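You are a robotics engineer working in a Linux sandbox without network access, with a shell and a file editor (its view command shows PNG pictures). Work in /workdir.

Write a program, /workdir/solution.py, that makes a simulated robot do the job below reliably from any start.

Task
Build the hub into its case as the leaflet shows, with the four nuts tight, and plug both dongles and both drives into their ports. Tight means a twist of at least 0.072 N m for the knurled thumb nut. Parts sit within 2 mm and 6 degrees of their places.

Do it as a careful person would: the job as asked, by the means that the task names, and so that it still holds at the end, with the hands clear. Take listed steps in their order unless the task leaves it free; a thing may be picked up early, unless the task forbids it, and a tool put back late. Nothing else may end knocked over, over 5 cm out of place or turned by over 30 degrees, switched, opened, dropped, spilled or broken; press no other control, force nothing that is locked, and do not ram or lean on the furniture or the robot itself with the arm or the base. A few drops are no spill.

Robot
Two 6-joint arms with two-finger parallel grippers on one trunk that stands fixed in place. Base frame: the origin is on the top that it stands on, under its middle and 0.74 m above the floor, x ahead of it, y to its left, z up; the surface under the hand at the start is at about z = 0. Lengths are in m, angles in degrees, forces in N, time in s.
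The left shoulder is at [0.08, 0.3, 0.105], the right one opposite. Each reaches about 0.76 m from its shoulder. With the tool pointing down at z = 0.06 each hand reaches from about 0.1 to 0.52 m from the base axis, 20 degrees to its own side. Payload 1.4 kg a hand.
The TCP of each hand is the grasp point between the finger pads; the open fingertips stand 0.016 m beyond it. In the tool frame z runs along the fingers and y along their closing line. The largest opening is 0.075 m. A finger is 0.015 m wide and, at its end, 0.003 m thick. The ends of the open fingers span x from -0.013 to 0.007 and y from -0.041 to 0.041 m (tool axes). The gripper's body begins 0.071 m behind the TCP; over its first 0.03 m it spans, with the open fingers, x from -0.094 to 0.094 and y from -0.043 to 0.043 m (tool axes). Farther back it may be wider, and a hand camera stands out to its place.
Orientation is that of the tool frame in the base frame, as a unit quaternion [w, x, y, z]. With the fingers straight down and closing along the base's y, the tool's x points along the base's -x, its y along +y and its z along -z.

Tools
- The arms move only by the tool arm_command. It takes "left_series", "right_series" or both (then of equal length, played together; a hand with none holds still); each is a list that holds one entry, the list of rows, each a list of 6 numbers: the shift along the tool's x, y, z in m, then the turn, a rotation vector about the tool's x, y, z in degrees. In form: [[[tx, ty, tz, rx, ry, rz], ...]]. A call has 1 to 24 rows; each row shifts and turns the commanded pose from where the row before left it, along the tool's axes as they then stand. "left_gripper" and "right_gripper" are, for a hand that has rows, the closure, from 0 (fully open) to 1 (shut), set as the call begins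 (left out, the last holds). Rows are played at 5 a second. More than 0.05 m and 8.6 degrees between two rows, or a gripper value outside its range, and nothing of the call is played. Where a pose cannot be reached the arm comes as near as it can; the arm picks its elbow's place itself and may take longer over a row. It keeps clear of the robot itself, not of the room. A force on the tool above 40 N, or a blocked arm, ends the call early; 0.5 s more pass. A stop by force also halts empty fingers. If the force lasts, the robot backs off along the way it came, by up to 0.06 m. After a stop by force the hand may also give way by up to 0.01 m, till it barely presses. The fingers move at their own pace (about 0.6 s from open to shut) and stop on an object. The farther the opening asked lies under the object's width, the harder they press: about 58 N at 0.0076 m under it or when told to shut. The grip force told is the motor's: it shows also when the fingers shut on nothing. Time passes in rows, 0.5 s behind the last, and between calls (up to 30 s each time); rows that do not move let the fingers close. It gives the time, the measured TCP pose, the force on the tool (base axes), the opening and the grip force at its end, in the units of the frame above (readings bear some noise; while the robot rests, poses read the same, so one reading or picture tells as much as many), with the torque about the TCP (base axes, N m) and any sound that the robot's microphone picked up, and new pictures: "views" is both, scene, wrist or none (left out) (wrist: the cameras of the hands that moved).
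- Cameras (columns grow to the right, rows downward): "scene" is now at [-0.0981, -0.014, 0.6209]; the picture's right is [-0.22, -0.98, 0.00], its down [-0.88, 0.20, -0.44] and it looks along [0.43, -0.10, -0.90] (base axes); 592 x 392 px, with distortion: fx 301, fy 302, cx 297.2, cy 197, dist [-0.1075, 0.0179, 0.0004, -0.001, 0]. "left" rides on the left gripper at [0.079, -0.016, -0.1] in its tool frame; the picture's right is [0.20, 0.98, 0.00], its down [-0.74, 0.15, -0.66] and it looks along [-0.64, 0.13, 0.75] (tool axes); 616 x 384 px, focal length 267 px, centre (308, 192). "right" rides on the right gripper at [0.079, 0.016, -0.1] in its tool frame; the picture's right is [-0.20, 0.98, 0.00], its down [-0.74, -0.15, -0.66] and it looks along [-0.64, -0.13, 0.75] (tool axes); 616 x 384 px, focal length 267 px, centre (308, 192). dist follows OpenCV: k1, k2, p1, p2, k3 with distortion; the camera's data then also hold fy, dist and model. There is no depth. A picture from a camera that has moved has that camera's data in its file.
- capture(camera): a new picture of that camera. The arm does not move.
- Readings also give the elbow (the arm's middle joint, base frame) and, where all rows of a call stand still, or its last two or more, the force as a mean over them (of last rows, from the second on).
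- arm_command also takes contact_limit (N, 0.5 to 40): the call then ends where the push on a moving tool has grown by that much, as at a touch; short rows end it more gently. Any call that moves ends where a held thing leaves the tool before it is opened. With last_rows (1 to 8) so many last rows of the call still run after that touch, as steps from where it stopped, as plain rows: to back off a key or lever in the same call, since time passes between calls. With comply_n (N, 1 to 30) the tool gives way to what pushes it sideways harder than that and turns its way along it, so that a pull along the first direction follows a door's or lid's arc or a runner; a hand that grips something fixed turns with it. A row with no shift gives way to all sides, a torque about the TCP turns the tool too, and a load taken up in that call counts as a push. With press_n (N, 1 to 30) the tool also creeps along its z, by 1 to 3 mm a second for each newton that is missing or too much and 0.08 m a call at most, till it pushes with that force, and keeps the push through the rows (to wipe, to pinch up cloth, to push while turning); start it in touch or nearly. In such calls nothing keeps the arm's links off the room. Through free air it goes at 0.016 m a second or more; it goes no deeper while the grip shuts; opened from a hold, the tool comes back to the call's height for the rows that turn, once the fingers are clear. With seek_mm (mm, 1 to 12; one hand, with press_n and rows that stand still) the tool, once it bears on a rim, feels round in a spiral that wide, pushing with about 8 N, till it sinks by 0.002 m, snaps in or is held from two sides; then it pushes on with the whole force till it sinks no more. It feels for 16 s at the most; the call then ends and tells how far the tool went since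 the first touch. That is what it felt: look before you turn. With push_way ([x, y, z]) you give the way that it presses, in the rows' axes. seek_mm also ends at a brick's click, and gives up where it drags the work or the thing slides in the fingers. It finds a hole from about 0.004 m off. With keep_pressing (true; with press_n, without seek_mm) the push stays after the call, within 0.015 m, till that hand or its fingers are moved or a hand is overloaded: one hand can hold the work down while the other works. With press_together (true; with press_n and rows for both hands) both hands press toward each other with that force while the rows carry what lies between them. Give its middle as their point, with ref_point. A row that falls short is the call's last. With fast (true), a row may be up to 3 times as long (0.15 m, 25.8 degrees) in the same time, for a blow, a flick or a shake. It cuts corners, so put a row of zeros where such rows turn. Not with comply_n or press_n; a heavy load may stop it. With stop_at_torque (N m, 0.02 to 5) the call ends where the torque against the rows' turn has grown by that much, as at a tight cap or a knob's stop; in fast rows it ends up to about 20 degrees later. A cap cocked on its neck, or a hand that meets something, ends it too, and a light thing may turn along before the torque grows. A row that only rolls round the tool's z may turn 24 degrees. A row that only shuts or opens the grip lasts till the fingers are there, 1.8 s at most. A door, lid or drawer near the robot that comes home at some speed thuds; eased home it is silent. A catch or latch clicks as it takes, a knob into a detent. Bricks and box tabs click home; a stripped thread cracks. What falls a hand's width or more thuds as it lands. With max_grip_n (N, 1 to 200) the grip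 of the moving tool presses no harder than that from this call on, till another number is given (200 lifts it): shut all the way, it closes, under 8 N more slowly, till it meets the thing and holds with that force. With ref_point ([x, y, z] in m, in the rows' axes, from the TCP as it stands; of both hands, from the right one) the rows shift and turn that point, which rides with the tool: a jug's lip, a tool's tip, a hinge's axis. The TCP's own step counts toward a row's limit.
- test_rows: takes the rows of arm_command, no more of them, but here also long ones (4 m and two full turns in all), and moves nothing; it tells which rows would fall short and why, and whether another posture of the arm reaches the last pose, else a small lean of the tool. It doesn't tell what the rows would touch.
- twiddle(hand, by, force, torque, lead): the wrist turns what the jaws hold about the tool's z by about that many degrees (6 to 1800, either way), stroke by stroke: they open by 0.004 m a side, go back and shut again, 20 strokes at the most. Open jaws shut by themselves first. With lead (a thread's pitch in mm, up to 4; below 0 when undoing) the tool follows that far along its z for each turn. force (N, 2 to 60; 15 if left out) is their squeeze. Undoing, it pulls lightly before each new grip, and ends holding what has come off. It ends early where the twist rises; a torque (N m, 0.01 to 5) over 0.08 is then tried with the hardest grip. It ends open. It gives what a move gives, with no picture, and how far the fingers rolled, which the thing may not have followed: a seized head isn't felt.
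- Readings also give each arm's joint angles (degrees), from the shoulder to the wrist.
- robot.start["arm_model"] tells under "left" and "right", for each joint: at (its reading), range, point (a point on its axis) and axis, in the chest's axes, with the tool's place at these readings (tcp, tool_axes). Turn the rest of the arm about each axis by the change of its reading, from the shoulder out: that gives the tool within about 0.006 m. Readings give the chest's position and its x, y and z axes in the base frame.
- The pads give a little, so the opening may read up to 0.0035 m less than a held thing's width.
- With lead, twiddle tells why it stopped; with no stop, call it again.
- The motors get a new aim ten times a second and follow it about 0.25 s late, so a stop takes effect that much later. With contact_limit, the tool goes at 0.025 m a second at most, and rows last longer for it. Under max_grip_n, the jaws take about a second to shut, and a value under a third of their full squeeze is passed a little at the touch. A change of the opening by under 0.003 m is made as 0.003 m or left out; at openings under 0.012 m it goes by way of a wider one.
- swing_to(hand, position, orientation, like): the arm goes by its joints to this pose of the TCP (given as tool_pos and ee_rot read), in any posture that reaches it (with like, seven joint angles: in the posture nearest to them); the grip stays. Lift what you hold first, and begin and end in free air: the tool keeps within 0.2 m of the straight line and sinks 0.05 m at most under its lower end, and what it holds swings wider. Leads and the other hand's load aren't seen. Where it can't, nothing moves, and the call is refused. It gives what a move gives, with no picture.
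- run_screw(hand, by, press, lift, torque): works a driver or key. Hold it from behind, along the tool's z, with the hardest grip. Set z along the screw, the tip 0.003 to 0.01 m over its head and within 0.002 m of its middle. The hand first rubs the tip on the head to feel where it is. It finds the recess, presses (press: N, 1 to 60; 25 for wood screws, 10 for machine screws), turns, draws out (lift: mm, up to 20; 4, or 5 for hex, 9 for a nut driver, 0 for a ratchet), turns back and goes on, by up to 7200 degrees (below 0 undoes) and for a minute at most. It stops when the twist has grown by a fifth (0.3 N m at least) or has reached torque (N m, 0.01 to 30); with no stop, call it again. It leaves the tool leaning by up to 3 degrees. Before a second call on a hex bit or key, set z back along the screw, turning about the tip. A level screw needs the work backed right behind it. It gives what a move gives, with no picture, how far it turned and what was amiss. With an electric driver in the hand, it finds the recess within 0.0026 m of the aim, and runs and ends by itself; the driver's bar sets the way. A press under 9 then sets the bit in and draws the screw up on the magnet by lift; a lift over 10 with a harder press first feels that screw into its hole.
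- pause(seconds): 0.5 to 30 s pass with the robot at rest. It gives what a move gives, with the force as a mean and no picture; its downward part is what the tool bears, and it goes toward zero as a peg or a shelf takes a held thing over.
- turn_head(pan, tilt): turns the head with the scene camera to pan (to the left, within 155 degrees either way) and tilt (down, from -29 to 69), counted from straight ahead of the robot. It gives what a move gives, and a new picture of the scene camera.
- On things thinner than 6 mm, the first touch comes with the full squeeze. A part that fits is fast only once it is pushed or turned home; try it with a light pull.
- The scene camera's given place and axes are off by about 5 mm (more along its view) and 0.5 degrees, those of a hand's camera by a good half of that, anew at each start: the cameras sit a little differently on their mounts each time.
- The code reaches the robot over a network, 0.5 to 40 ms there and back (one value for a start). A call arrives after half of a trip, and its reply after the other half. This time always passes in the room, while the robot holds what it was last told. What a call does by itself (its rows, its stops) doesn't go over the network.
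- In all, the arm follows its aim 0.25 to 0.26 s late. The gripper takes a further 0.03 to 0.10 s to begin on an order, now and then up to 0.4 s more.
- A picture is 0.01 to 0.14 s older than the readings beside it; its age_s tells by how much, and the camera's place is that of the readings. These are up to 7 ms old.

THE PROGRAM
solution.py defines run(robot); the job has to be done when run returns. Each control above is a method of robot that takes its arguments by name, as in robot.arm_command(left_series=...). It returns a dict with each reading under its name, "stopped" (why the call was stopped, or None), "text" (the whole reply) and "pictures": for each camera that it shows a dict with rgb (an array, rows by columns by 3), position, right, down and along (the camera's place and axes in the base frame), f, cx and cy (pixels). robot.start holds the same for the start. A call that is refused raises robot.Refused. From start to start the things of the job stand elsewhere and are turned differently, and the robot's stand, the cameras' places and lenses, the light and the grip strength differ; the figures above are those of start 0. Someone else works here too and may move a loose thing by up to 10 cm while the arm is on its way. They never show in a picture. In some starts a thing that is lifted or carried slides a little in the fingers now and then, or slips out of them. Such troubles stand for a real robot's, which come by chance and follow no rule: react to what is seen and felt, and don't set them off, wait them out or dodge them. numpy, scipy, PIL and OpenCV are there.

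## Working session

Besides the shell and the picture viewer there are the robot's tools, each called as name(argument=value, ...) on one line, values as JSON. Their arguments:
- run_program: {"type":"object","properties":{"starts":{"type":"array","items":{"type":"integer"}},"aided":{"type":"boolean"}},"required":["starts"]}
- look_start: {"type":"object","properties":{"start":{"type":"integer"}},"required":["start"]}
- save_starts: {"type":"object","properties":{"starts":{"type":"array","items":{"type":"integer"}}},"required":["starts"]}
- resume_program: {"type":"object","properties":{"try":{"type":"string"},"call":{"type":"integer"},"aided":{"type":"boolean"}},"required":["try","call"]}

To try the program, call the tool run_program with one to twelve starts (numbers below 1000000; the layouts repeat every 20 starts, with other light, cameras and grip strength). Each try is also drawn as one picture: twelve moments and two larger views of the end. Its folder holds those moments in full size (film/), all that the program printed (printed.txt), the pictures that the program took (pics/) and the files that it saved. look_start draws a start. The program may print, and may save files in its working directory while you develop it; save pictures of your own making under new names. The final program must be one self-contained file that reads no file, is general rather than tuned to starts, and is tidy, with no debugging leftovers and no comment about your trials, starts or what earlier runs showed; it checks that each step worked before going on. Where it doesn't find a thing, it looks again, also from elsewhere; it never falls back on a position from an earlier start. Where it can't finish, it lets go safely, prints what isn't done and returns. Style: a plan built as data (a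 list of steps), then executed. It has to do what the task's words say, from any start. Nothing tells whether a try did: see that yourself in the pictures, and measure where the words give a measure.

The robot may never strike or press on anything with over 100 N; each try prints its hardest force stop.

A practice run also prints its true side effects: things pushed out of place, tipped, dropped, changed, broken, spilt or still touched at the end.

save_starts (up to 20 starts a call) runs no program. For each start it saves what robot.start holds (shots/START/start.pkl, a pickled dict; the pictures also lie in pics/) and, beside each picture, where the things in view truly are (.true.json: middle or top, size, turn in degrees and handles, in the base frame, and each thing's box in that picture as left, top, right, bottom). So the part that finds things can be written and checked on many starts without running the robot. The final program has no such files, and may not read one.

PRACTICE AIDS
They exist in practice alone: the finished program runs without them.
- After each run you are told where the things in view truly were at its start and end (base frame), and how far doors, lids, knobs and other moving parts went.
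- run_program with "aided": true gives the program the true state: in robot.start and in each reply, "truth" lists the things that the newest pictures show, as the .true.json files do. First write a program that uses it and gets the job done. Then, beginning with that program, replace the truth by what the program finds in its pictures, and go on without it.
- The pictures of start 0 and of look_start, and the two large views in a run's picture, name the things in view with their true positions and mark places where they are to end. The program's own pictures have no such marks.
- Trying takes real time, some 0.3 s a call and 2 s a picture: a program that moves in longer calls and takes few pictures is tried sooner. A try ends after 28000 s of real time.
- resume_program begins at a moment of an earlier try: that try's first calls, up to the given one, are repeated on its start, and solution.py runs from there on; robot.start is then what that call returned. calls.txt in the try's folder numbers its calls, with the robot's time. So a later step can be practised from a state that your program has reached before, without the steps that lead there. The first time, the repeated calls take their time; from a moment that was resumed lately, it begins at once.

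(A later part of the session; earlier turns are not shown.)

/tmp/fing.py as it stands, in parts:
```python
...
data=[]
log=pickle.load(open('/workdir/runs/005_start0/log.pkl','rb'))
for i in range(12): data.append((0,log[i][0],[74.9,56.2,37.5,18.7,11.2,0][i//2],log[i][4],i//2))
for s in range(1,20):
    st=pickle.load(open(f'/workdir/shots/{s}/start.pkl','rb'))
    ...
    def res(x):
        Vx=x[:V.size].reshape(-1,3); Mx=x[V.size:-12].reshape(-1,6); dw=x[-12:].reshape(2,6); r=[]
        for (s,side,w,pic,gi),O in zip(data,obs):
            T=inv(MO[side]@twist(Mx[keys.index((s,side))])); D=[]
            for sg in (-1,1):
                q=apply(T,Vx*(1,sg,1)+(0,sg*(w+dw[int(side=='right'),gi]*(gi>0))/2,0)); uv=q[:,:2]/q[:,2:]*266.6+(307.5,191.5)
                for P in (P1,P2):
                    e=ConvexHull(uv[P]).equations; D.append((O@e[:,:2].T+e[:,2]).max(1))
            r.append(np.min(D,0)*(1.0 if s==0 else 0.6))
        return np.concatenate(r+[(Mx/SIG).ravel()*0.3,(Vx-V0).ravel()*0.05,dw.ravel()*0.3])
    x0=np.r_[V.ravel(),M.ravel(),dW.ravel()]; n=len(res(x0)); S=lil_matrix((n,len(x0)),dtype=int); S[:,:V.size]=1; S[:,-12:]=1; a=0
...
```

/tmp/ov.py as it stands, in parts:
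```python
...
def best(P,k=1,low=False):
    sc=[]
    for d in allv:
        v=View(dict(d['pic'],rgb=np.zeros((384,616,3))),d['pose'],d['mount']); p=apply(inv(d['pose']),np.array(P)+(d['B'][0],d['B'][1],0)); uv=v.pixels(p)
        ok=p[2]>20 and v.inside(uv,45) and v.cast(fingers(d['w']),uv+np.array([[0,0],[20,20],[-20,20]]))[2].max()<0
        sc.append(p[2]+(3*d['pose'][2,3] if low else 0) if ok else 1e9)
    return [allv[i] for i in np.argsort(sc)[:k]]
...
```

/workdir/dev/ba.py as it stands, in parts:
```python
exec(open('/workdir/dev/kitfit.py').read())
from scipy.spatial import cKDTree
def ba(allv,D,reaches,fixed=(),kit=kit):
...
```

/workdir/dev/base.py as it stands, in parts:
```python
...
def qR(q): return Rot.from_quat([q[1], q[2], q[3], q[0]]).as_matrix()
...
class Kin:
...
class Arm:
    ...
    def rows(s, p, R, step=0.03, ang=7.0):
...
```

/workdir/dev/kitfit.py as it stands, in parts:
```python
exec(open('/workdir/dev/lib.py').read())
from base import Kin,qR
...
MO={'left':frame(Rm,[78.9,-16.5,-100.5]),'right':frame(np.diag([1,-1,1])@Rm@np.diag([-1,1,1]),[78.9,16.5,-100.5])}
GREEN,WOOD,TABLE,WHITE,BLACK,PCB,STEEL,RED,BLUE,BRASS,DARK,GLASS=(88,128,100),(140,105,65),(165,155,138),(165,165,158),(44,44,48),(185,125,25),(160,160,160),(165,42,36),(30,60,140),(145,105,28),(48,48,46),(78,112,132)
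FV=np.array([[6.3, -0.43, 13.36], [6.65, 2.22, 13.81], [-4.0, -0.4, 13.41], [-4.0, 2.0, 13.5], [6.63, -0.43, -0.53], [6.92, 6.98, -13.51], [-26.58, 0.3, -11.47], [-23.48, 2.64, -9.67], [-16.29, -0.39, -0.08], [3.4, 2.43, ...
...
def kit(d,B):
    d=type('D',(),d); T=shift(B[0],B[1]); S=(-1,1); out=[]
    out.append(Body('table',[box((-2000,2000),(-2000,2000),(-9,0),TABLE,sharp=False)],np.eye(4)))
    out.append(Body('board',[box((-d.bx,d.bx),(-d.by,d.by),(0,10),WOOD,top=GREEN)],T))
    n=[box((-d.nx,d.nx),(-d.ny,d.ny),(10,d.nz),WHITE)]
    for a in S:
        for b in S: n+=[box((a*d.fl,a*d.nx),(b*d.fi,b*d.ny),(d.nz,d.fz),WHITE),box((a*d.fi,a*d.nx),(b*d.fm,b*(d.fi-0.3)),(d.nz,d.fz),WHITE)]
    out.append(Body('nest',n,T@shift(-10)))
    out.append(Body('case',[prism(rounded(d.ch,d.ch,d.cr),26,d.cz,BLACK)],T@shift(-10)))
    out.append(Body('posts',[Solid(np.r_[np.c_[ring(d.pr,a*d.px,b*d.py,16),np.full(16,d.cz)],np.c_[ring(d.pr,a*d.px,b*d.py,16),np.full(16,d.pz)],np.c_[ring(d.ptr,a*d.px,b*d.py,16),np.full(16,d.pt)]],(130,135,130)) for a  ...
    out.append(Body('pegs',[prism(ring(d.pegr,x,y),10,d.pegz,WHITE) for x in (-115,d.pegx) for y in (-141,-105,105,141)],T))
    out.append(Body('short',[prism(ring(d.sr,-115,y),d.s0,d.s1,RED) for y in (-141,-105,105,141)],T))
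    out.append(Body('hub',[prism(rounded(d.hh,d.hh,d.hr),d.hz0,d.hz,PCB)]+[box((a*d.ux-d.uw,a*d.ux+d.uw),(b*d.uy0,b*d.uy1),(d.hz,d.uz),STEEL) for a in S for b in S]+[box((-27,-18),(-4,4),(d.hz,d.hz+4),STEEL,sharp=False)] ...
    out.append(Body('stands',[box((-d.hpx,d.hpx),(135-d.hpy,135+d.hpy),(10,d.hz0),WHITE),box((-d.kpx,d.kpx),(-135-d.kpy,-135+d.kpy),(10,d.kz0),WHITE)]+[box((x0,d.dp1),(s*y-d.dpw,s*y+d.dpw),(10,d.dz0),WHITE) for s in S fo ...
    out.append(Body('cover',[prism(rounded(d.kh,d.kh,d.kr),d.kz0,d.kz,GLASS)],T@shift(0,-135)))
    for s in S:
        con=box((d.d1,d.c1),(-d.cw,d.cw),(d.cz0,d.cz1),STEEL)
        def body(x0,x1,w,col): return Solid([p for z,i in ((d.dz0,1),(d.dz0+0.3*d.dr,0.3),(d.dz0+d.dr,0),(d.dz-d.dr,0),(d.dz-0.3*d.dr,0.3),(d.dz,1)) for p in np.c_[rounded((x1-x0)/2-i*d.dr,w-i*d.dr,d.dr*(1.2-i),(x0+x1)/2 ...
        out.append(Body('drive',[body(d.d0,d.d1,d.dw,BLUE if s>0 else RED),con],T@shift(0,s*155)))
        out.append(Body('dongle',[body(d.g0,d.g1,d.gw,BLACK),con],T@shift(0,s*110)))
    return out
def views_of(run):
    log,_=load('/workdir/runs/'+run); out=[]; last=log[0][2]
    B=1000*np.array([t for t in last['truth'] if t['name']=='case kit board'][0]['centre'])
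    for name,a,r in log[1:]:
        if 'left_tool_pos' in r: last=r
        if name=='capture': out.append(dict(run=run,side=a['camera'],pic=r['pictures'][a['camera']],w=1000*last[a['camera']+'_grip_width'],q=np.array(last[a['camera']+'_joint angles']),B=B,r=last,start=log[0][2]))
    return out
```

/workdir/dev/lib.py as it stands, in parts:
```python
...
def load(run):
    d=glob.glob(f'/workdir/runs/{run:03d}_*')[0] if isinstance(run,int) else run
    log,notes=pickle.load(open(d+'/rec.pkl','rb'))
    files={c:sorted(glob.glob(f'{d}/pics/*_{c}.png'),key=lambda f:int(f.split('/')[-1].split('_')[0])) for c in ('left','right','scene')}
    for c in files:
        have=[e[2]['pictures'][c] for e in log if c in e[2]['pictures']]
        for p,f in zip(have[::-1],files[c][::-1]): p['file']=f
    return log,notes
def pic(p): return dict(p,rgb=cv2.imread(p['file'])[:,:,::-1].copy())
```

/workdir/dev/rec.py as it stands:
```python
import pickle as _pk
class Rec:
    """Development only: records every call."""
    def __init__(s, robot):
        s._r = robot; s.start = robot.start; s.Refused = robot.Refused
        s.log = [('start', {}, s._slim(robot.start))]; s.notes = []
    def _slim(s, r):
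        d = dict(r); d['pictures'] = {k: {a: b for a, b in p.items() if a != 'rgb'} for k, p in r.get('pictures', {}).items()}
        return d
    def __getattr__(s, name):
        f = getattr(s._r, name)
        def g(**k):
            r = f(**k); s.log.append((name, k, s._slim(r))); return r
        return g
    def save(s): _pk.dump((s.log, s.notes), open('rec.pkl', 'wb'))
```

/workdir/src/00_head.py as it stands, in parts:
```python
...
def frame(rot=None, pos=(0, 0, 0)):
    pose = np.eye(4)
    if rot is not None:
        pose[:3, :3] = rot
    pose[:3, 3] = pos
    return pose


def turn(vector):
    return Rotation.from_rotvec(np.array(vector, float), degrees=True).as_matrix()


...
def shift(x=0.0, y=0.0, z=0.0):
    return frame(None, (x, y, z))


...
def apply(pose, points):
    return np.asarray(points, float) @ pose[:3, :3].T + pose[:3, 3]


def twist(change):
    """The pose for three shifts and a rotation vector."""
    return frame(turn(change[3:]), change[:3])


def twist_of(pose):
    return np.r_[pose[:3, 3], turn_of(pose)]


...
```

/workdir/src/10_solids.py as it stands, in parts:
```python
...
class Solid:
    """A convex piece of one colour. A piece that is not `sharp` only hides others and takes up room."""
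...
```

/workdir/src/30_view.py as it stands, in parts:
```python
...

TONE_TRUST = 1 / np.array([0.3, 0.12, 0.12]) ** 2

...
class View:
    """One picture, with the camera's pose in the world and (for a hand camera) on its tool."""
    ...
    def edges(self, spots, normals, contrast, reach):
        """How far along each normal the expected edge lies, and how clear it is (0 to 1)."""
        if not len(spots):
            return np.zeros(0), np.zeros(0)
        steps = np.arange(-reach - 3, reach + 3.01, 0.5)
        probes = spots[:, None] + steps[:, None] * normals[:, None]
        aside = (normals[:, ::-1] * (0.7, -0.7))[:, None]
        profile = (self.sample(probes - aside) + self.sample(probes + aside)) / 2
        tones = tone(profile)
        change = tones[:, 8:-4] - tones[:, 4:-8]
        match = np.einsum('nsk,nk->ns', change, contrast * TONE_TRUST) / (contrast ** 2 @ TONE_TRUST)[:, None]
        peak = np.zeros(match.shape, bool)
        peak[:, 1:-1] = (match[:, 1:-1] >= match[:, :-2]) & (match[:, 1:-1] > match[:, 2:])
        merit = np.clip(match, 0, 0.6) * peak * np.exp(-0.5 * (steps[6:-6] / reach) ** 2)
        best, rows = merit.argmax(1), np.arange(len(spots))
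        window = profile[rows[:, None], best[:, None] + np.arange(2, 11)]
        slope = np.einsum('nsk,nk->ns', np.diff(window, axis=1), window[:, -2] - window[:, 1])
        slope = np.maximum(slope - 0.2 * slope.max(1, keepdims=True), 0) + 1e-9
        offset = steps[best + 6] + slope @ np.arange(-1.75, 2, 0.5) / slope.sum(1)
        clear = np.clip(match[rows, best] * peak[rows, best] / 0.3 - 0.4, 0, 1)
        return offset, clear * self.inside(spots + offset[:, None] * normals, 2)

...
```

View /tmp/a.png

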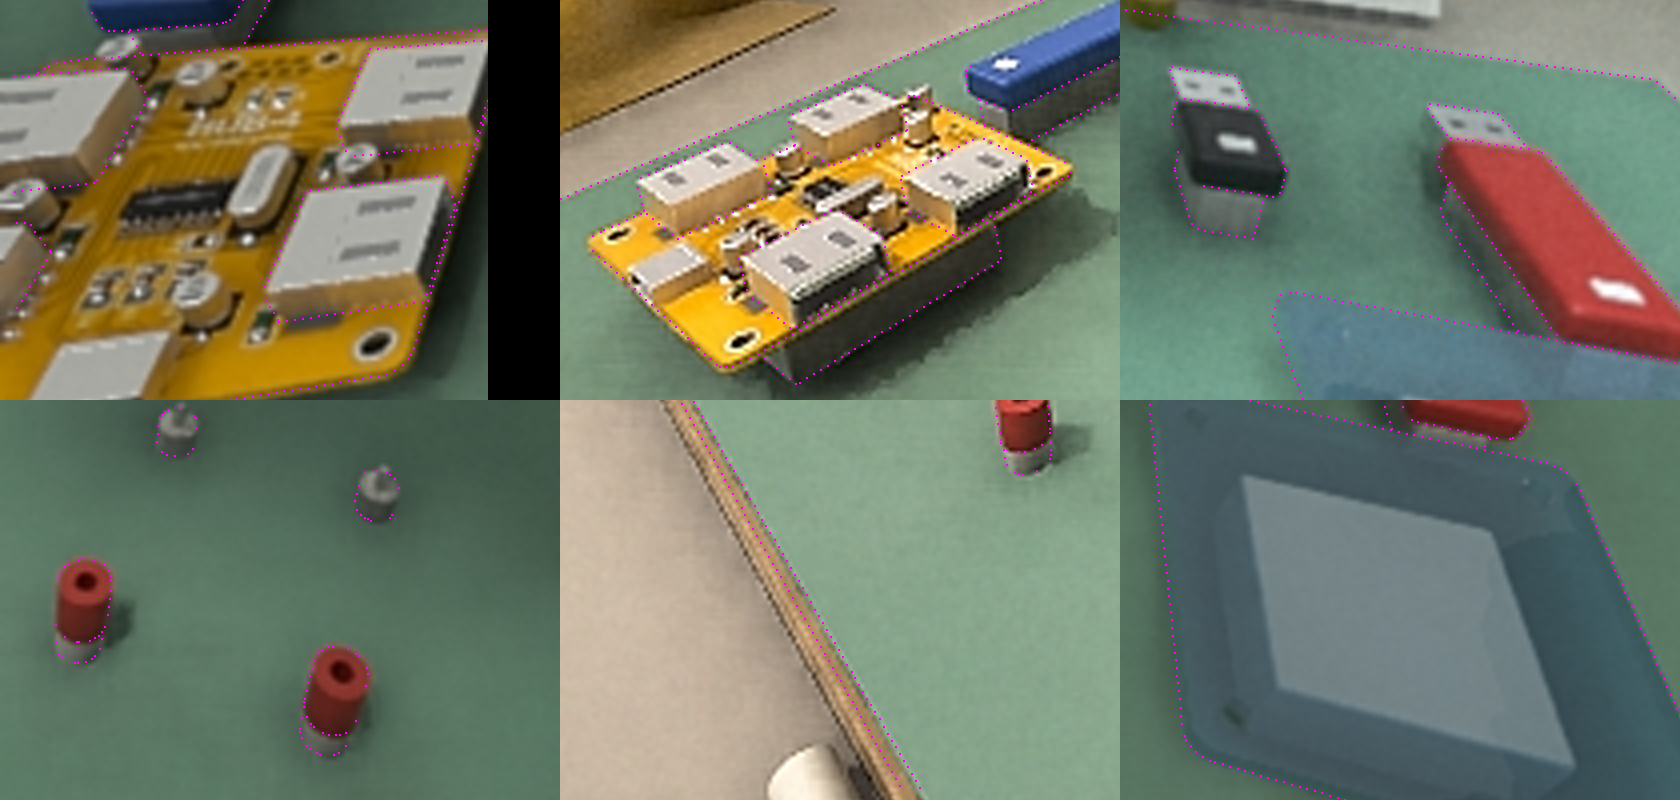

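```bash
cd /workdir && python3 - <<'EOF'
s=open('dev/kitfit.py').read()
s=s.replace("[box((-d.bx,d.bx),(-d.by,d.by),(0,10),WOOD,top=GREEN)]","[box((-d.bx,d.bx),(-d.by,d.by),(9,10),GREEN),box((-150,150),(-220,220),(0,9.95),WOOD,sharp=False)]")
s=s.replace("(d.hz,d.uz),STEEL) for","(d.hz,d.uz),PCB,top=STEEL) for").replace("(d.hz,d.hz+4),STEEL,sharp=False)","(d.hz,d.hz+4),PCB,top=STEEL,sharp=False)")
s=s.replace("(d.cz0,d.cz1),STEEL)","(d.cz1-0.2,d.cz1),STEEL)")
open('dev/kitfit.py','w').write(s)
s=open('src/30_view.py').read()
s=s.replace("window = profile[rows[:, None], best[:, None] + np.arange(2, 11)]","window = np.maximum(profile[rows[:, None], best[:, None] + np.arange(2, 11)], 0) ** GAMMA")
open('src/30_view.py','w').write(s.replace("TONE_TRUST = 1 /","GAMMA = 1.0\nTONE_TRUST = 1 /"))
EOF
cat > /tmp/ba2.py <<'EOF'
exec(open('/workdir/dev/ba.py').read())
GAMMA=float(sys.argv[1])
allv,D=pickle.load(open('/tmp/allv2.pkl','rb'))
D=ba(allv,D,(3,2,1.5,1.5),fixed=('dr','hr','kr','ptr','cz0'))
pickle.dump((allv,D),open(f'/tmp/allv3_{sys.argv[1]}.pkl','wb'))
EOF
export OMP_NUM_THREADS=1; (python3 /tmp/ba2.py 1.0 > /tmp/o1 &  python3 /tmp/ba2.py 2.2 > /tmp/o2; wait); tail -n 3 /tmp/o1 /tmp/o2
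```

```text
==> /tmp/o1 <==
1.5 share 0.634
{'board1': (0.11, 0.17), 'nest2': (0.9, 0.13), 'case3': (0.92, 0.12), 'posts4': (0.41, 0.43), 'pegs5': (0.48, 0.26), 'short6': (0.93, 0.17), 'hub7': (0.57, 0.15), 'stands8': (0.54, 0.24), 'cover9': (0.93, 0.13), 'drive10': (0.96, 0.11), 'dongle11': (0.93, 0.12), 'drive12': (0.95, 0.11), 'dongle13': (0.94, 0.12)}
{'bx': 147.44, 'by': 217.34, 'nx': 35.86, 'ny': 35.86, 'nz': 25.52, 'fz': 29.6, 'fi': 31.49, 'fl': 18.24, 'fm': 18.23, 'ch': 30.86, 'cz': 31.23, 'cr': 2.97, 'px': 23.43, 'py': 23.37, 'pr': 1.39, 'pz': 57.8, 'pt': 59.52, 'ptr': 0.5, 'pegr': 3.34, 'pegz': 14.75, 'pegx': -72.01, 'hh': 26.99, 'hr': 2.5, 'hz0': 24.49, 'hz': 25.37, 'ux': 11.85, 'uw': 6.91, 'uy0': 12.82, 'uy1': 27.09, 'uz': 31.12, 'hpx': 16.78, 'hpy': 16.71, 'kh': 28.98, 'kr': 3.0, 'kz0': 23.55, 'kz': 26.72, 'kpx': 16.71, 'kpy': 16.21, 'dw': 7.93, 'dz0': 19.04, 'dz': 25.73, 'd0': 38.1, 'd1': 81.77, 'gw': 7.32, 'g0': 62.16, 'g1': 81.71, 'cw': 6.08, 'c1': 93.87, 'cz0': 24.55, 'cz1': 24.66, 'dpw': 4.95, 'dp0': 39.17, 'dp1': 80.82, 'gp0': 63.29, 'sr': 3.61, 's0': 14.63, 's1': 22.52, 'dr': 1.5}

==> /tmp/o2 <==
1.5 share 0.624
{'board1': (0.12, 0.16), 'nest2': (0.89, 0.12), 'case3': (0.91, 0.1), 'posts4': (0.38, 0.5), 'pegs5': (0.48, 0.27), 'short6': (0.92, 0.11), 'hub7': (0.51, 0.12), 'stands8': (0.53, 0.25), 'cover9': (0.93, 0.12), 'drive10': (0.95, 0.14), 'dongle11': (0.9, 0.1), 'drive12': (0.95, 0.11), 'dongle13': (0.92, 0.1)}
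{'bx': 147.52, 'by': 217.44, 'nx': 35.79, 'ny': 35.79, 'nz': 25.44, 'fz': 29.56, 'fi': 31.64, 'fl': 18.31, 'fm': 18.32, 'ch': 30.99, 'cz': 31.31, 'cr': 3.01, 'px': 23.64, 'py': 23.5, 'pr': 1.13, 'pz': 57.88, 'pt': 59.15, 'ptr': 0.5, 'pegr': 3.28, 'pegz': 14.76, 'pegx': -72.0, 'hh': 26.9, 'hr': 2.5, 'hz0': 24.85, 'hz': 25.28, 'ux': 11.84, 'uw': 6.74, 'uy0': 13.0, 'uy1': 27.0, 'uz': 31.09, 'hpx': 16.67, 'hpy': 16.61, 'kh': 29.01, 'kr': 3.0, 'kz0': 23.61, 'kz': 26.71, 'kpx': 16.69, 'kpy': 16.12, 'dw': 7.87, 'dz0': 18.92, 'dz': 25.83, 'd0': 38.03, 'd1': 81.91, 'gw': 7.39, 'g0': 62.04, 'g1': 81.89, 'cw': 5.99, 'c1': 93.75, 'cz0': 24.55, 'cz1': 24.67, 'dpw': 4.87, 'dp0': 39.2, 'dp1': 80.8, 'gp0': 63.35, 'sr': 3.71, 's0': 14.55, 's1': 22.64, 'dr': 1.5}
```

```bash
cd /workdir && sed -i 's/(9,10),GREEN/(9.95,10),GREEN/' dev/kitfit.py && sed -i 's/^GAMMA = 1.0/GAMMA = 2.0/' src/30_view.py && python3 /tmp/ba2.py 2.0 | tail -n 3; cat > dev/armfit.py <<'EOF'
exec(open('/workdir/dev/kitfit.py').read())
np.set_printoptions(precision=2, suppress=True, linewidth=200)
allv,D=pickle.load(open('/tmp/allv3_2.0.pkl','rb'))
def chain(K,q):
    R=np.eye(3); t=np.zeros(3); A=[];P=[];Rs=[]
    for i in range(6):
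        A.append(R@K.ax[i]); P.append(1000*(R@K.pt[i]+t))
        Ri=Rotation.from_rotvec(K.ax[i]*np.radians(q[i]-K.at[i])).as_matrix()
        t=t+R@(K.pt[i]-Ri@K.pt[i]); R=R@Ri; Rs.append(R)
    return np.array(A),np.array(P),1000*(R@K.tcp+t),Rs
sets={}
for d in allv:
    K=Kin(d['start'],d['side']); q=d['q'][K.IDX]; A,P,tcp,Rs=chain(K,q)
    read=frame(qR(d['r'][d['side']+'_ee_rot']),1000*np.array(d['r'][d['side']+'_tool_pos']))
    d['given']=View(dict(d['pic'],rgb=np.zeros((2,2,3)))).given
    d.update(A=A,P=P,tcp=tcp,read=read,q6=q,Rs=Rs,K=K); sets.setdefault((d['run'],d['side']),[]).append(d)
for key,S in sets.items():
    rel=[inv(d['read'])@d['given'] for d in S]; m=frame(Rotation.from_matrix([r[:3,:3] for r in rel]).mean().as_matrix(),np.mean([r[:3,3] for r in rel],0))
    for d in S: d['read2']=d['given']@inv(m); d['true']=d['pose']@inv(d['mount'])
def model(d,x,feats):
    T=d['read2']; dq=feats(d)@x[12:]
    for j in range(5,-1,-1):
        R=turn(d['A'][j]*dq[j]); T=frame(R,d['P'][j]-R@d['P'][j])@T
    return shift(*d['P'][0])@twist(x[:6])@shift(*-d['P'][0])@T@twist(x[6:12])
def solve(S,feats,sig,sb=(.3,.3,.3,.01,.01,.01),st=(.5,.5,.7,.15,.15,.15)):
    from scipy.optimize import least_squares
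    sig=np.r_[sb,st,sig]
    def err(x): return np.array([twist_of(inv(model(d,x,feats))@d['true']) for d in S])
    r=least_squares(lambda x:np.r_[(err(x)/(.3,.3,.3,.12,.12,.12)).ravel(),x/sig],np.zeros(len(sig)),loss='soft_l1')
    return r.x,err(r.x)
def grav(d):
    M=[(1,(d['P'][1]+d['P'][2])/2,1.5),(2,(d['P'][2]+d['P'][3])/2,1.0),(3,(d['P'][3]+d['P'][4])/2,0.47),(4,d['P'][5],0.4),(5,apply(d['read'],(10,0,-95)),0.75)]
    return np.array([sum(np.cross(p-d['P'][j],(0,0,-9.81*m))@d['A'][j] for k,p,m in M if k>=j) for j in range(6)])/1000
if __name__=='__main__':
  for key,S in sets.items():
    print(key)
    x,e=solve(S,lambda d:np.eye(6),[5]*6); print(' off ',x[12:],'| mad',1.48*np.median(np.abs(e),0))
    x,e=solve(S,lambda d:np.c_[np.eye(6),np.diag(grav(d))[:,1:5]],[5]*6+[1]*4); print(' grav',x[12:],'| mad',1.48*np.median(np.abs(e),0),x[:12])
    x,e=solve(S,lambda d:np.c_[np.eye(6),np.diag(grav(d))[:,1:5],np.diag(d['q6']-d['K'].at)/100],[5]*6+[1]*4+[2]*6); print(' gain',x[12:],'| mad',1.48*np.median(np.abs(e),0))
EOF
python3 dev/armfit.py
```

```text
1.5 share 0.627
{'board1': (0.14, 0.19), 'nest2': (0.89, 0.12), 'case3': (0.91, 0.1), 'posts4': (0.38, 0.49), 'pegs5': (0.48, 0.27), 'short6': (0.92, 0.12), 'hub7': (0.52, 0.13), 'stands8': (0.53, 0.25), 'cover9': (0.92, 0.13), 'drive10': (0.95, 0.13), 'dongle11': (0.91, 0.1), 'drive12': (0.95, 0.11), 'dongle13': (0.92, 0.1)}
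{'bx': 147.57, 'by': 217.44, 'nx': 35.8, 'ny': 35.8, 'nz': 25.49, 'fz': 29.6, 'fi': 31.62, 'fl': 18.32, 'fm': 18.28, 'ch': 30.96, 'cz': 31.34, 'cr': 2.94, 'px': 23.62, 'py': 23.48, 'pr': 1.17, 'pz': 57.85, 'pt': 59.32, 'ptr': 0.5, 'pegr': 3.29, 'pegz': 14.79, 'pegx': -72.01, 'hh': 26.92, 'hr': 2.5, 'hz0': 24.85, 'hz': 25.31, 'ux': 11.84, 'uw': 6.76, 'uy0': 12.98, 'uy1': 27.01, 'uz': 31.13, 'hpx': 16.65, 'hpy': 16.59, 'kh': 29.01, 'kr': 3.0, 'kz0': 23.63, 'kz': 26.73, 'kpx': 16.68, 'kpy': 16.13, 'dw': 7.88, 'dz0': 18.96, 'dz': 25.83, 'd0': 38.05, 'd1': 81.89, 'gw': 7.38, 'g0': 62.06, 'g1': 81.87, 'cw': 6.0, 'c1': 93.78, 'cz0': 24.55, 'cz1': 24.68, 'dpw': 4.88, 'dp0': 39.2, 'dp1': 80.81, 'gp0': 63.35, 'sr': 3.69, 's0': 14.61, 's1': 22.69, 'dr': 1.5}
('007_start0', 'left')
 off  [-0.17 -0.05  1.14  1.45  0.24  2.68] | mad [0.9  1.18 0.45 0.21 0.17 0.19]
 grav [-0.07 -1.26  0.59  1.78  0.27  2.79  0.09  0.11  0.53  0.6 ] | mad [0.71 0.84 0.42 0.15 0.11 0.14] [11.76  0.58 -0.29  0.   -0.01  0.    1.19 -0.22  0.27 -0.02  0.18  0.01]
 gain [ 0.29 -0.03  0.12  1.7   0.3   2.73 -0.03  0.17  0.32  0.49 -1.04  0.34 -0.88 -0.51 -0.37 -0.06] | mad [0.58 0.55 0.4  0.17 0.14 0.12]
('007_start0', 'right')
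 off  [ 0.59  0.36  0.3  -2.36  1.04 -2.21] | mad [0.46 0.56 1.1  0.22 0.2  0.18]
 grav [ 0.63 -1.14 -1.01 -2.3   1.07 -2.16  0.12  0.27  0.04  0.67] | mad [0.48 0.62 1.15 0.19 0.15 0.19] [-7.58  0.89 -0.1  -0.01 -0.04  0.    0.32  0.93  0.78  0.14  0.18 -0.03]
 gain [ 0.9  -2.5   0.16 -2.46  1.09 -2.18  0.28  0.04 -0.21  0.25 -0.59 -2.8  -0.61 -1.07 -0.52 -0.01] | mad [0.43 0.6  1.11 0.16 0.17 0.2 ]
('007_start2', 'left')
 off  [ 0.37  0.33  0.31 -2.76  2.11  2.41] | mad [0.84 0.65 1.03 0.17 0.11 0.27]
 grav [ 0.48 -0.57  1.49 -2.7   2.1   2.51  0.06 -0.18  0.61  0.11] | mad [0.87 0.67 0.83 0.2  0.14 0.26] [-10.59  -0.84  -0.17   0.01  -0.01  -0.     1.12  -0.44   0.47  -0.1   -0.05   0.02]
 gain [ 1.37 -0.27  1.13 -2.61  2.14  2.54  0.05 -0.15  0.8   0.08 -1.61  0.03  0.17  0.65 -0.79  0.09] | mad [0.73 0.53 0.9  0.17 0.12 0.16]
('007_start2', 'right')
 off  [ 0.2   0.22  0.5  -0.13  0.54  3.2 ] | mad [0.59 0.77 0.92 0.17 0.15 0.12]
 grav [ 0.16 -0.59  1.72 -0.05  0.55  3.16  0.06 -0.2   0.71  0.24] | mad [1.01 0.46 0.62 0.12 0.11 0.12] [ 0.81 -2.14 -0.1  -0.01 -0.01  0.    0.23  0.56  0.27 -0.04  0.15 -0.02]
 gain [ 0.37 -2.02  3.11  0.    0.63  3.1   0.21 -0.43  1.45 -0.01 -0.64 -2.77 -0.39  1.32 -0.68 -0.01] | mad [0.73 0.51 0.67 0.08 0.09 0.11]
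('007_start12', 'left')
 off  [ 0.71  0.1   0.74 -0.54  2.74 -4.97] | mad [0.67 0.65 0.4  0.19 0.18 0.2 ]
 grav [ 0.71 -0.91  0.89 -0.15  2.8  -4.96  0.09 -0.05  0.65  0.65] | mad [0.64 0.44 0.4  0.12 0.1  0.15] [ 0.55 -6.16 -0.11  0.01 -0.01 -0.    0.66 -0.08 -0.01  0.04  0.13  0.01]
 gain [ 1.13 -0.34  0.63 -0.24  2.81 -4.96  0.03  0.    0.4   0.44 -0.86  0.17 -0.55 -0.65 -0.49 -0.1 ] | mad [0.41 0.42 0.35 0.12 0.12 0.09]
('007_start12', 'right')
 off  [-0.03  0.13  1.09 -1.44 -0.74  0.05] | mad [0.35 0.72 0.68 0.16 0.17 0.27]
 grav [ 0.04 -1.09  1.8  -1.29 -0.77  0.13  0.09 -0.12  0.53  0.97] | mad [0.21 0.55 0.94 0.09 0.09 0.25] [-0.82  0.09 -0.16 -0.   -0.01  0.    1.3  -0.22 -0.02  0.07  0.24  0.02]
 gain [ 0.38 -2.25  2.85 -1.47 -0.74  0.1   0.22 -0.28  0.23  0.22 -0.64 -2.72 -0.81 -1.13 -1.13  0.08] | mad [0.38 0.47 0.78 0.11 0.1  0.24]
```

```bash
cd /workdir && python3 - <<'EOF'
s=open('dev/kitfit.py').read()
s=s.replace("box((-150,150),(-220,220),(0,9.95),WOOD,sharp=False)","Solid([(a*(147.5+e),b*(217.5+e),z) for a in S for b in S for e,z in ((0,9.95),(2.5,7),(2.5,0))],WOOD,sharp=False)")
open('dev/kitfit.py','w').write(s)
s=open('/tmp/ba2.py').read().replace("allv2.pkl","allv3_2.0.pkl").replace("(3,2,1.5,1.5)","(2,1.5,1.5)").replace("'cz0')","'cz0','pr','hz0','pz')").replace("D=ba(","D.update(pr=1.4,hz0=24.2,pz=58)\nD=ba(")
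open('/tmp/ba2.py','w').write(s)
EOF
python3 /tmp/ba2.py 2.0 | tail -n 2; cat > /tmp/af2.py <<'EOF'
__name__='x'
exec(open('/workdir/dev/armfit.py').read())
for key,S in sets.items():
    print(key)
    for i,d in enumerate(S): d['dir']=np.sign(d['q6']-(S[i-1]['q6'] if i else d['K'].at))
    sb=(10,10,5,1,1,.01)
    x,e=solve(S,lambda d:np.eye(6),[5]*6,sb); print(' off ',x[12:],'| mad',1.48*np.median(np.abs(e),0),x[:12])
    x,e=solve(S,lambda d:np.c_[np.eye(6),np.diag(grav(d))[:,1:5]],[5]*6+[1]*4,sb); print(' grav',x[12:],'| mad',1.48*np.median(np.abs(e),0))
    x,e=solve(S,lambda d:np.c_[np.eye(6),np.diag(grav(d))[:,1:5],np.diag(d['dir'])],[5]*6+[1]*4+[2]*6,sb); print(' hyst',x[12:],'| mad',1.48*np.median(np.abs(e),0),x[:12])
EOF
python3 /tmp/af2.py
```

```text
{'board1': (0.79, 0.11), 'nest2': (0.89, 0.13), 'case3': (0.91, 0.1), 'posts4': (0.4, 0.43), 'pegs5': (0.48, 0.26), 'short6': (0.92, 0.12), 'hub7': (0.54, 0.15), 'stands8': (0.53, 0.26), 'cover9': (0.93, 0.12), 'drive10': (0.95, 0.14), 'dongle11': (0.9, 0.1), 'drive12': (0.95, 0.11), 'dongle13': (0.92, 0.1)}
{'bx': 147.52, 'by': 217.29, 'nx': 35.79, 'ny': 35.8, 'nz': 25.55, 'fz': 29.64, 'fi': 31.64, 'fl': 18.32, 'fm': 18.32, 'ch': 30.95, 'cz': 31.4, 'cr': 2.94, 'px': 23.36, 'py': 23.32, 'pr': 1.4, 'pz': 58.0, 'pt': 59.48, 'ptr': 0.5, 'pegr': 3.29, 'pegz': 14.84, 'pegx': -72.0, 'hh': 26.68, 'hr': 2.5, 'hz0': 24.2, 'hz': 25.61, 'ux': 11.84, 'uw': 6.76, 'uy0': 12.98, 'uy1': 27.01, 'uz': 31.16, 'hpx': 16.68, 'hpy': 16.5, 'kh': 29.0, 'kr': 3.0, 'kz0': 23.69, 'kz': 26.81, 'kpx': 16.63, 'kpy': 16.01, 'dw': 7.88, 'dz0': 19.03, 'dz': 25.91, 'd0': 38.01, 'd1': 81.85, 'gw': 7.38, 'g0': 62.03, 'g1': 81.84, 'cw': 6.0, 'c1': 93.74, 'cz0': 24.55, 'cz1': 24.76, 'dpw': 4.86, 'dp0': 39.19, 'dp1': 80.8, 'gp0': 63.36, 'sr': 3.69,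 's0': 14.65, 's1': 22.7, 'dr': 1.5}
('007_start0', 'left')
 off  [-0.14  0.17  0.42  2.58 -0.43  2.8 ] | mad [0.62 0.93 0.28 0.11 0.14 0.19] [13.09  2.37 -6.39  0.08 -1.02  0.    0.3  -0.35 -2.35  0.01  0.09  0.02]
 grav [-0.03 -0.84  0.54  3.06 -0.2   2.89  0.09 -0.06  0.53  0.92] | mad [0.47 0.75 0.22 0.07 0.07 0.17]
 hyst [ 0.03 -0.04 -0.16  3.03 -0.21  2.94  0.05 -0.    0.49  0.72 -0.14  0.    0.01 -0.03 -0.06 -0.03] | mad [0.33 0.24 0.14 0.05 0.07 0.05] [13.12  2.72 -6.9  -0.2  -1.01 -0.    1.15 -0.48 -0.36  0.    0.2   0.02]
('007_start0', 'right')
 off  [ 0.02  0.59  0.08 -2.12 -0.03 -2.43] | mad [0.47 0.76 0.33 0.06 0.11 0.13] [-8.64  0.89 -1.72 -0.49 -1.2  -0.   -0.47  0.84 -0.54 -0.05  0.1  -0.03]
 grav [ 0.05 -0.18  0.22 -1.76  0.06 -2.42  0.06 -0.05  0.38  0.52] | mad [0.35 0.73 0.31 0.06 0.05 0.12]
 hyst [-0.02  1.12 -0.38 -2.19  0.07 -2.5   0.02 -0.01  0.32  0.42 -0.13 -0.01  0.    0.01 -0.06 -0.04] | mad [0.14 0.15 0.15 0.05 0.04 0.03] [-10.16   0.3   -0.76  -0.2   -1.29  -0.     0.26   0.74  -0.11  -0.05   0.19  -0.03]
('007_start2', 'left')
 off  [ 0.18  1.17  0.26 -2.92  0.81  2.56] | mad [0.8  0.83 0.38 0.21 0.09 0.16] [-9.75  1.94  0.38  0.29 -1.57 -0.    0.52 -0.51 -0.91  0.03 -0.    0.02]
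 grav [ 0.24 -0.17  1.06 -2.2   0.75  2.61  0.08 -0.16  0.62  0.36] | mad [0.39 0.55 0.33 0.11 0.1  0.14]
 hyst [ 0.29  0.46  0.3  -2.45  0.81  2.62  0.06 -0.03  0.44  0.56 -0.13  0.    0.01  0.   -0.06 -0.07] | mad [0.21 0.2  0.22 0.05 0.06 0.09] [-8.23  0.63 -2.92  0.04 -1.71 -0.    0.82 -0.33 -0.73 -0.04  0.04  0.02]
('007_start2', 'right')
 off  [ 0.19  0.52  0.91 -0.44 -0.04  3.31] | mad [0.52 0.56 0.22 0.14 0.13 0.18] [ 2.27 -4.46  0.97 -0.25 -0.78  0.   -0.17  0.71 -1.06 -0.06  0.15 -0.03]
 grav [ 0.16 -0.26 -0.    0.99 -0.08  3.28  0.06 -0.04  0.58  0.54] | mad [0.52 0.49 0.23 0.07 0.07 0.16]
 hyst [ 0.17  0.22 -0.57  0.79 -0.07  3.28  0.05  0.05  0.5   0.55 -0.11 -0.01  0.01  0.   -0.04 -0.03] | mad [0.21 0.15 0.15 0.05 0.06 0.05] [ 2.32 -4.14 -4.63 -0.1  -0.97  0.    0.24  0.54 -0.46 -0.06  0.24 -0.02]
('007_start12', 'left')
 off  [ 0.53  0.23  1.24 -0.72  2.   -5.03] | mad [0.39 0.59 0.28 0.16 0.13 0.12] [ 2.27 -5.38  0.05  0.18 -0.99 -0.   -0.25  0.03 -2.41  0.09  0.02  0.  ]
 grav [ 0.65 -0.57  1.38  0.24  2.21 -4.93  0.08 -0.16  0.67  0.87] | mad [0.34 0.34 0.19 0.11 0.07 0.11]
 hyst [ 0.67 -0.22  0.71  0.51  2.22 -4.92  0.07 -0.12  0.63  0.79 -0.08 -0.01 -0.   -0.04 -0.05 -0.01] | mad [0.22 0.34 0.16 0.08 0.08 0.08] [ 2.4  -5.42 -4.05 -0.09 -0.94 -0.    0.58 -0.16 -0.64  0.11  0.13  0.02]
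('007_start12', 'right')
 off  [-0.4   0.4   0.66 -1.1  -1.81 -0.04] | mad [0.36 0.88 0.21 0.11 0.12 0.12] [-1.38 -1.59 -1.86 -0.48 -1.08 -0.    0.15 -0.11 -2.46 -0.09  0.09  0.01]
 grav [-0.35 -0.62  0.86 -0.63 -1.72 -0.01  0.07 -0.06  0.43  0.68] | mad [0.31 0.6  0.15 0.09 0.08 0.15]
 hyst [-0.45  0.4   0.12 -0.9  -1.69 -0.09  0.03  0.03  0.32  0.58 -0.12 -0.02 -0.01 -0.01 -0.04 -0.03] | mad [0.2  0.19 0.13 0.04 0.06 0.04] [-1.99 -1.64 -1.9  -0.22 -1.09 -0.    0.85 -0.08 -1.09 -0.09  0.19  0.01]
```

```bash
cd /workdir
python3 - <<'EOF'
s=open('/tmp/fing.py').read()
s=s.replace("exec(open('/workdir/dev/lib.py').read())","exec(open('/workdir/dev/kitfit.py').read())")
a=s.index("log=pickle.load(open('/workdir/runs/005"); b=s.index("for s in range(1,20):")
s=s[:a]+"""for run,sn in (('007_start0',0),('007_start2',2),('007_start12',12)):
    VS=views_of(run)
    for side in MO:
        for gi,d in enumerate([v for v in VS if v['side']==side][:5]): data.append((sn,side,d['w'],pic(d['pic']),gi))
"""+s[b:]
s=s.replace("for s in range(1,20):","for s in set(range(20))-{0,2,12}:").replace("1.0 if s==0 else 0.6","1.0 if s in (0,2,12) else 0.6")
s=s.replace("P1=[0","V=FV.copy()\nP1=[0").replace("dw.ravel()*0.3","dw.ravel()*float(sys.argv[1])")
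s=s[:s.index("ims=[]")]
open('/tmp/fing2.py','w').write(s)
EOF
export OMP_NUM_THREADS=1; (python3 /tmp/fing2.py 0.3 > /tmp/o1 &  python3 /tmp/fing2.py 300 > /tmp/o2; wait); tail -n 5 /tmp/o1 /tmp/o2
```

```text
==> /tmp/o1 <==
med 0.052108365114449384 0.16908949473132118
 [[4.58, 0.48, 16.27], [4.89, 3.33, 16.92], [-6.17, 0.55, 16.5], [-4.0, 2.0, 13.5], [6.11, 0.55, 2.05], [5.12, 8.28, -11.3], [-29.29, 1.24, -8.95], [-23.38, 2.34, -9.46], [-18.78, 0.54, 2.63], [5.72, 3.66, -49.73], [5.28, 24.02, -49.18], [-64.25, 3.54, -47.9], [-62.0, 10.0, -50.0]]
[-0.1489 -0.0033 -0.2307  0.016  -0.0615 -0.0161] [1.7193 1.7205 3.5548 0.1594 0.1697 0.1761] [[ 0.6332  2.6024  8.4196 -0.1002 -0.2108 -0.4237]
 [-2.9727 -2.2296  2.7576 -0.0057  0.1352 -0.0608]] [[ 0.     -0.3104 -0.5931 -0.8391 -0.9975  0.    ]
 [ 0.     -0.3315 -0.6047 -0.85   -1.0165  0.    ]]

==> /tmp/o2 <==
med 0.0525194690523449 0.17155145376004627
 [[5.51, -0.05, 14.74], [5.84, 2.75, 15.34], [-5.05, -0.0, 14.92], [-4.0, 2.0, 13.5], [7.37, 0.04, 0.27], [6.07, 7.63, -12.47], [-27.69, 0.68, -9.97], [-23.23, 1.76, -9.16], [-17.54, 0.0, 1.23], [7.09, 2.94, -48.03], [6.24, 23.02, -49.59], [-62.79, 2.95, -49.22], [-62.0, 10.0, -50.0]]
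[-0.148   0.0515 -0.0546  0.0169 -0.0613 -0.017 ] [1.6982 1.6908 3.5039 0.1617 0.1735 0.172 ] [[ 0.8634  2.6305  8.4713 -0.0977 -0.2263 -0.4279]
 [-3.0979 -2.1515  2.9077 -0.0053  0.1185 -0.0526]] [[ 0.     -0.      0.0003  0.0001 -0.0002  0.    ]
 [ 0.     -0.0001  0.0002  0.0001 -0.0003  0.    ]]
```

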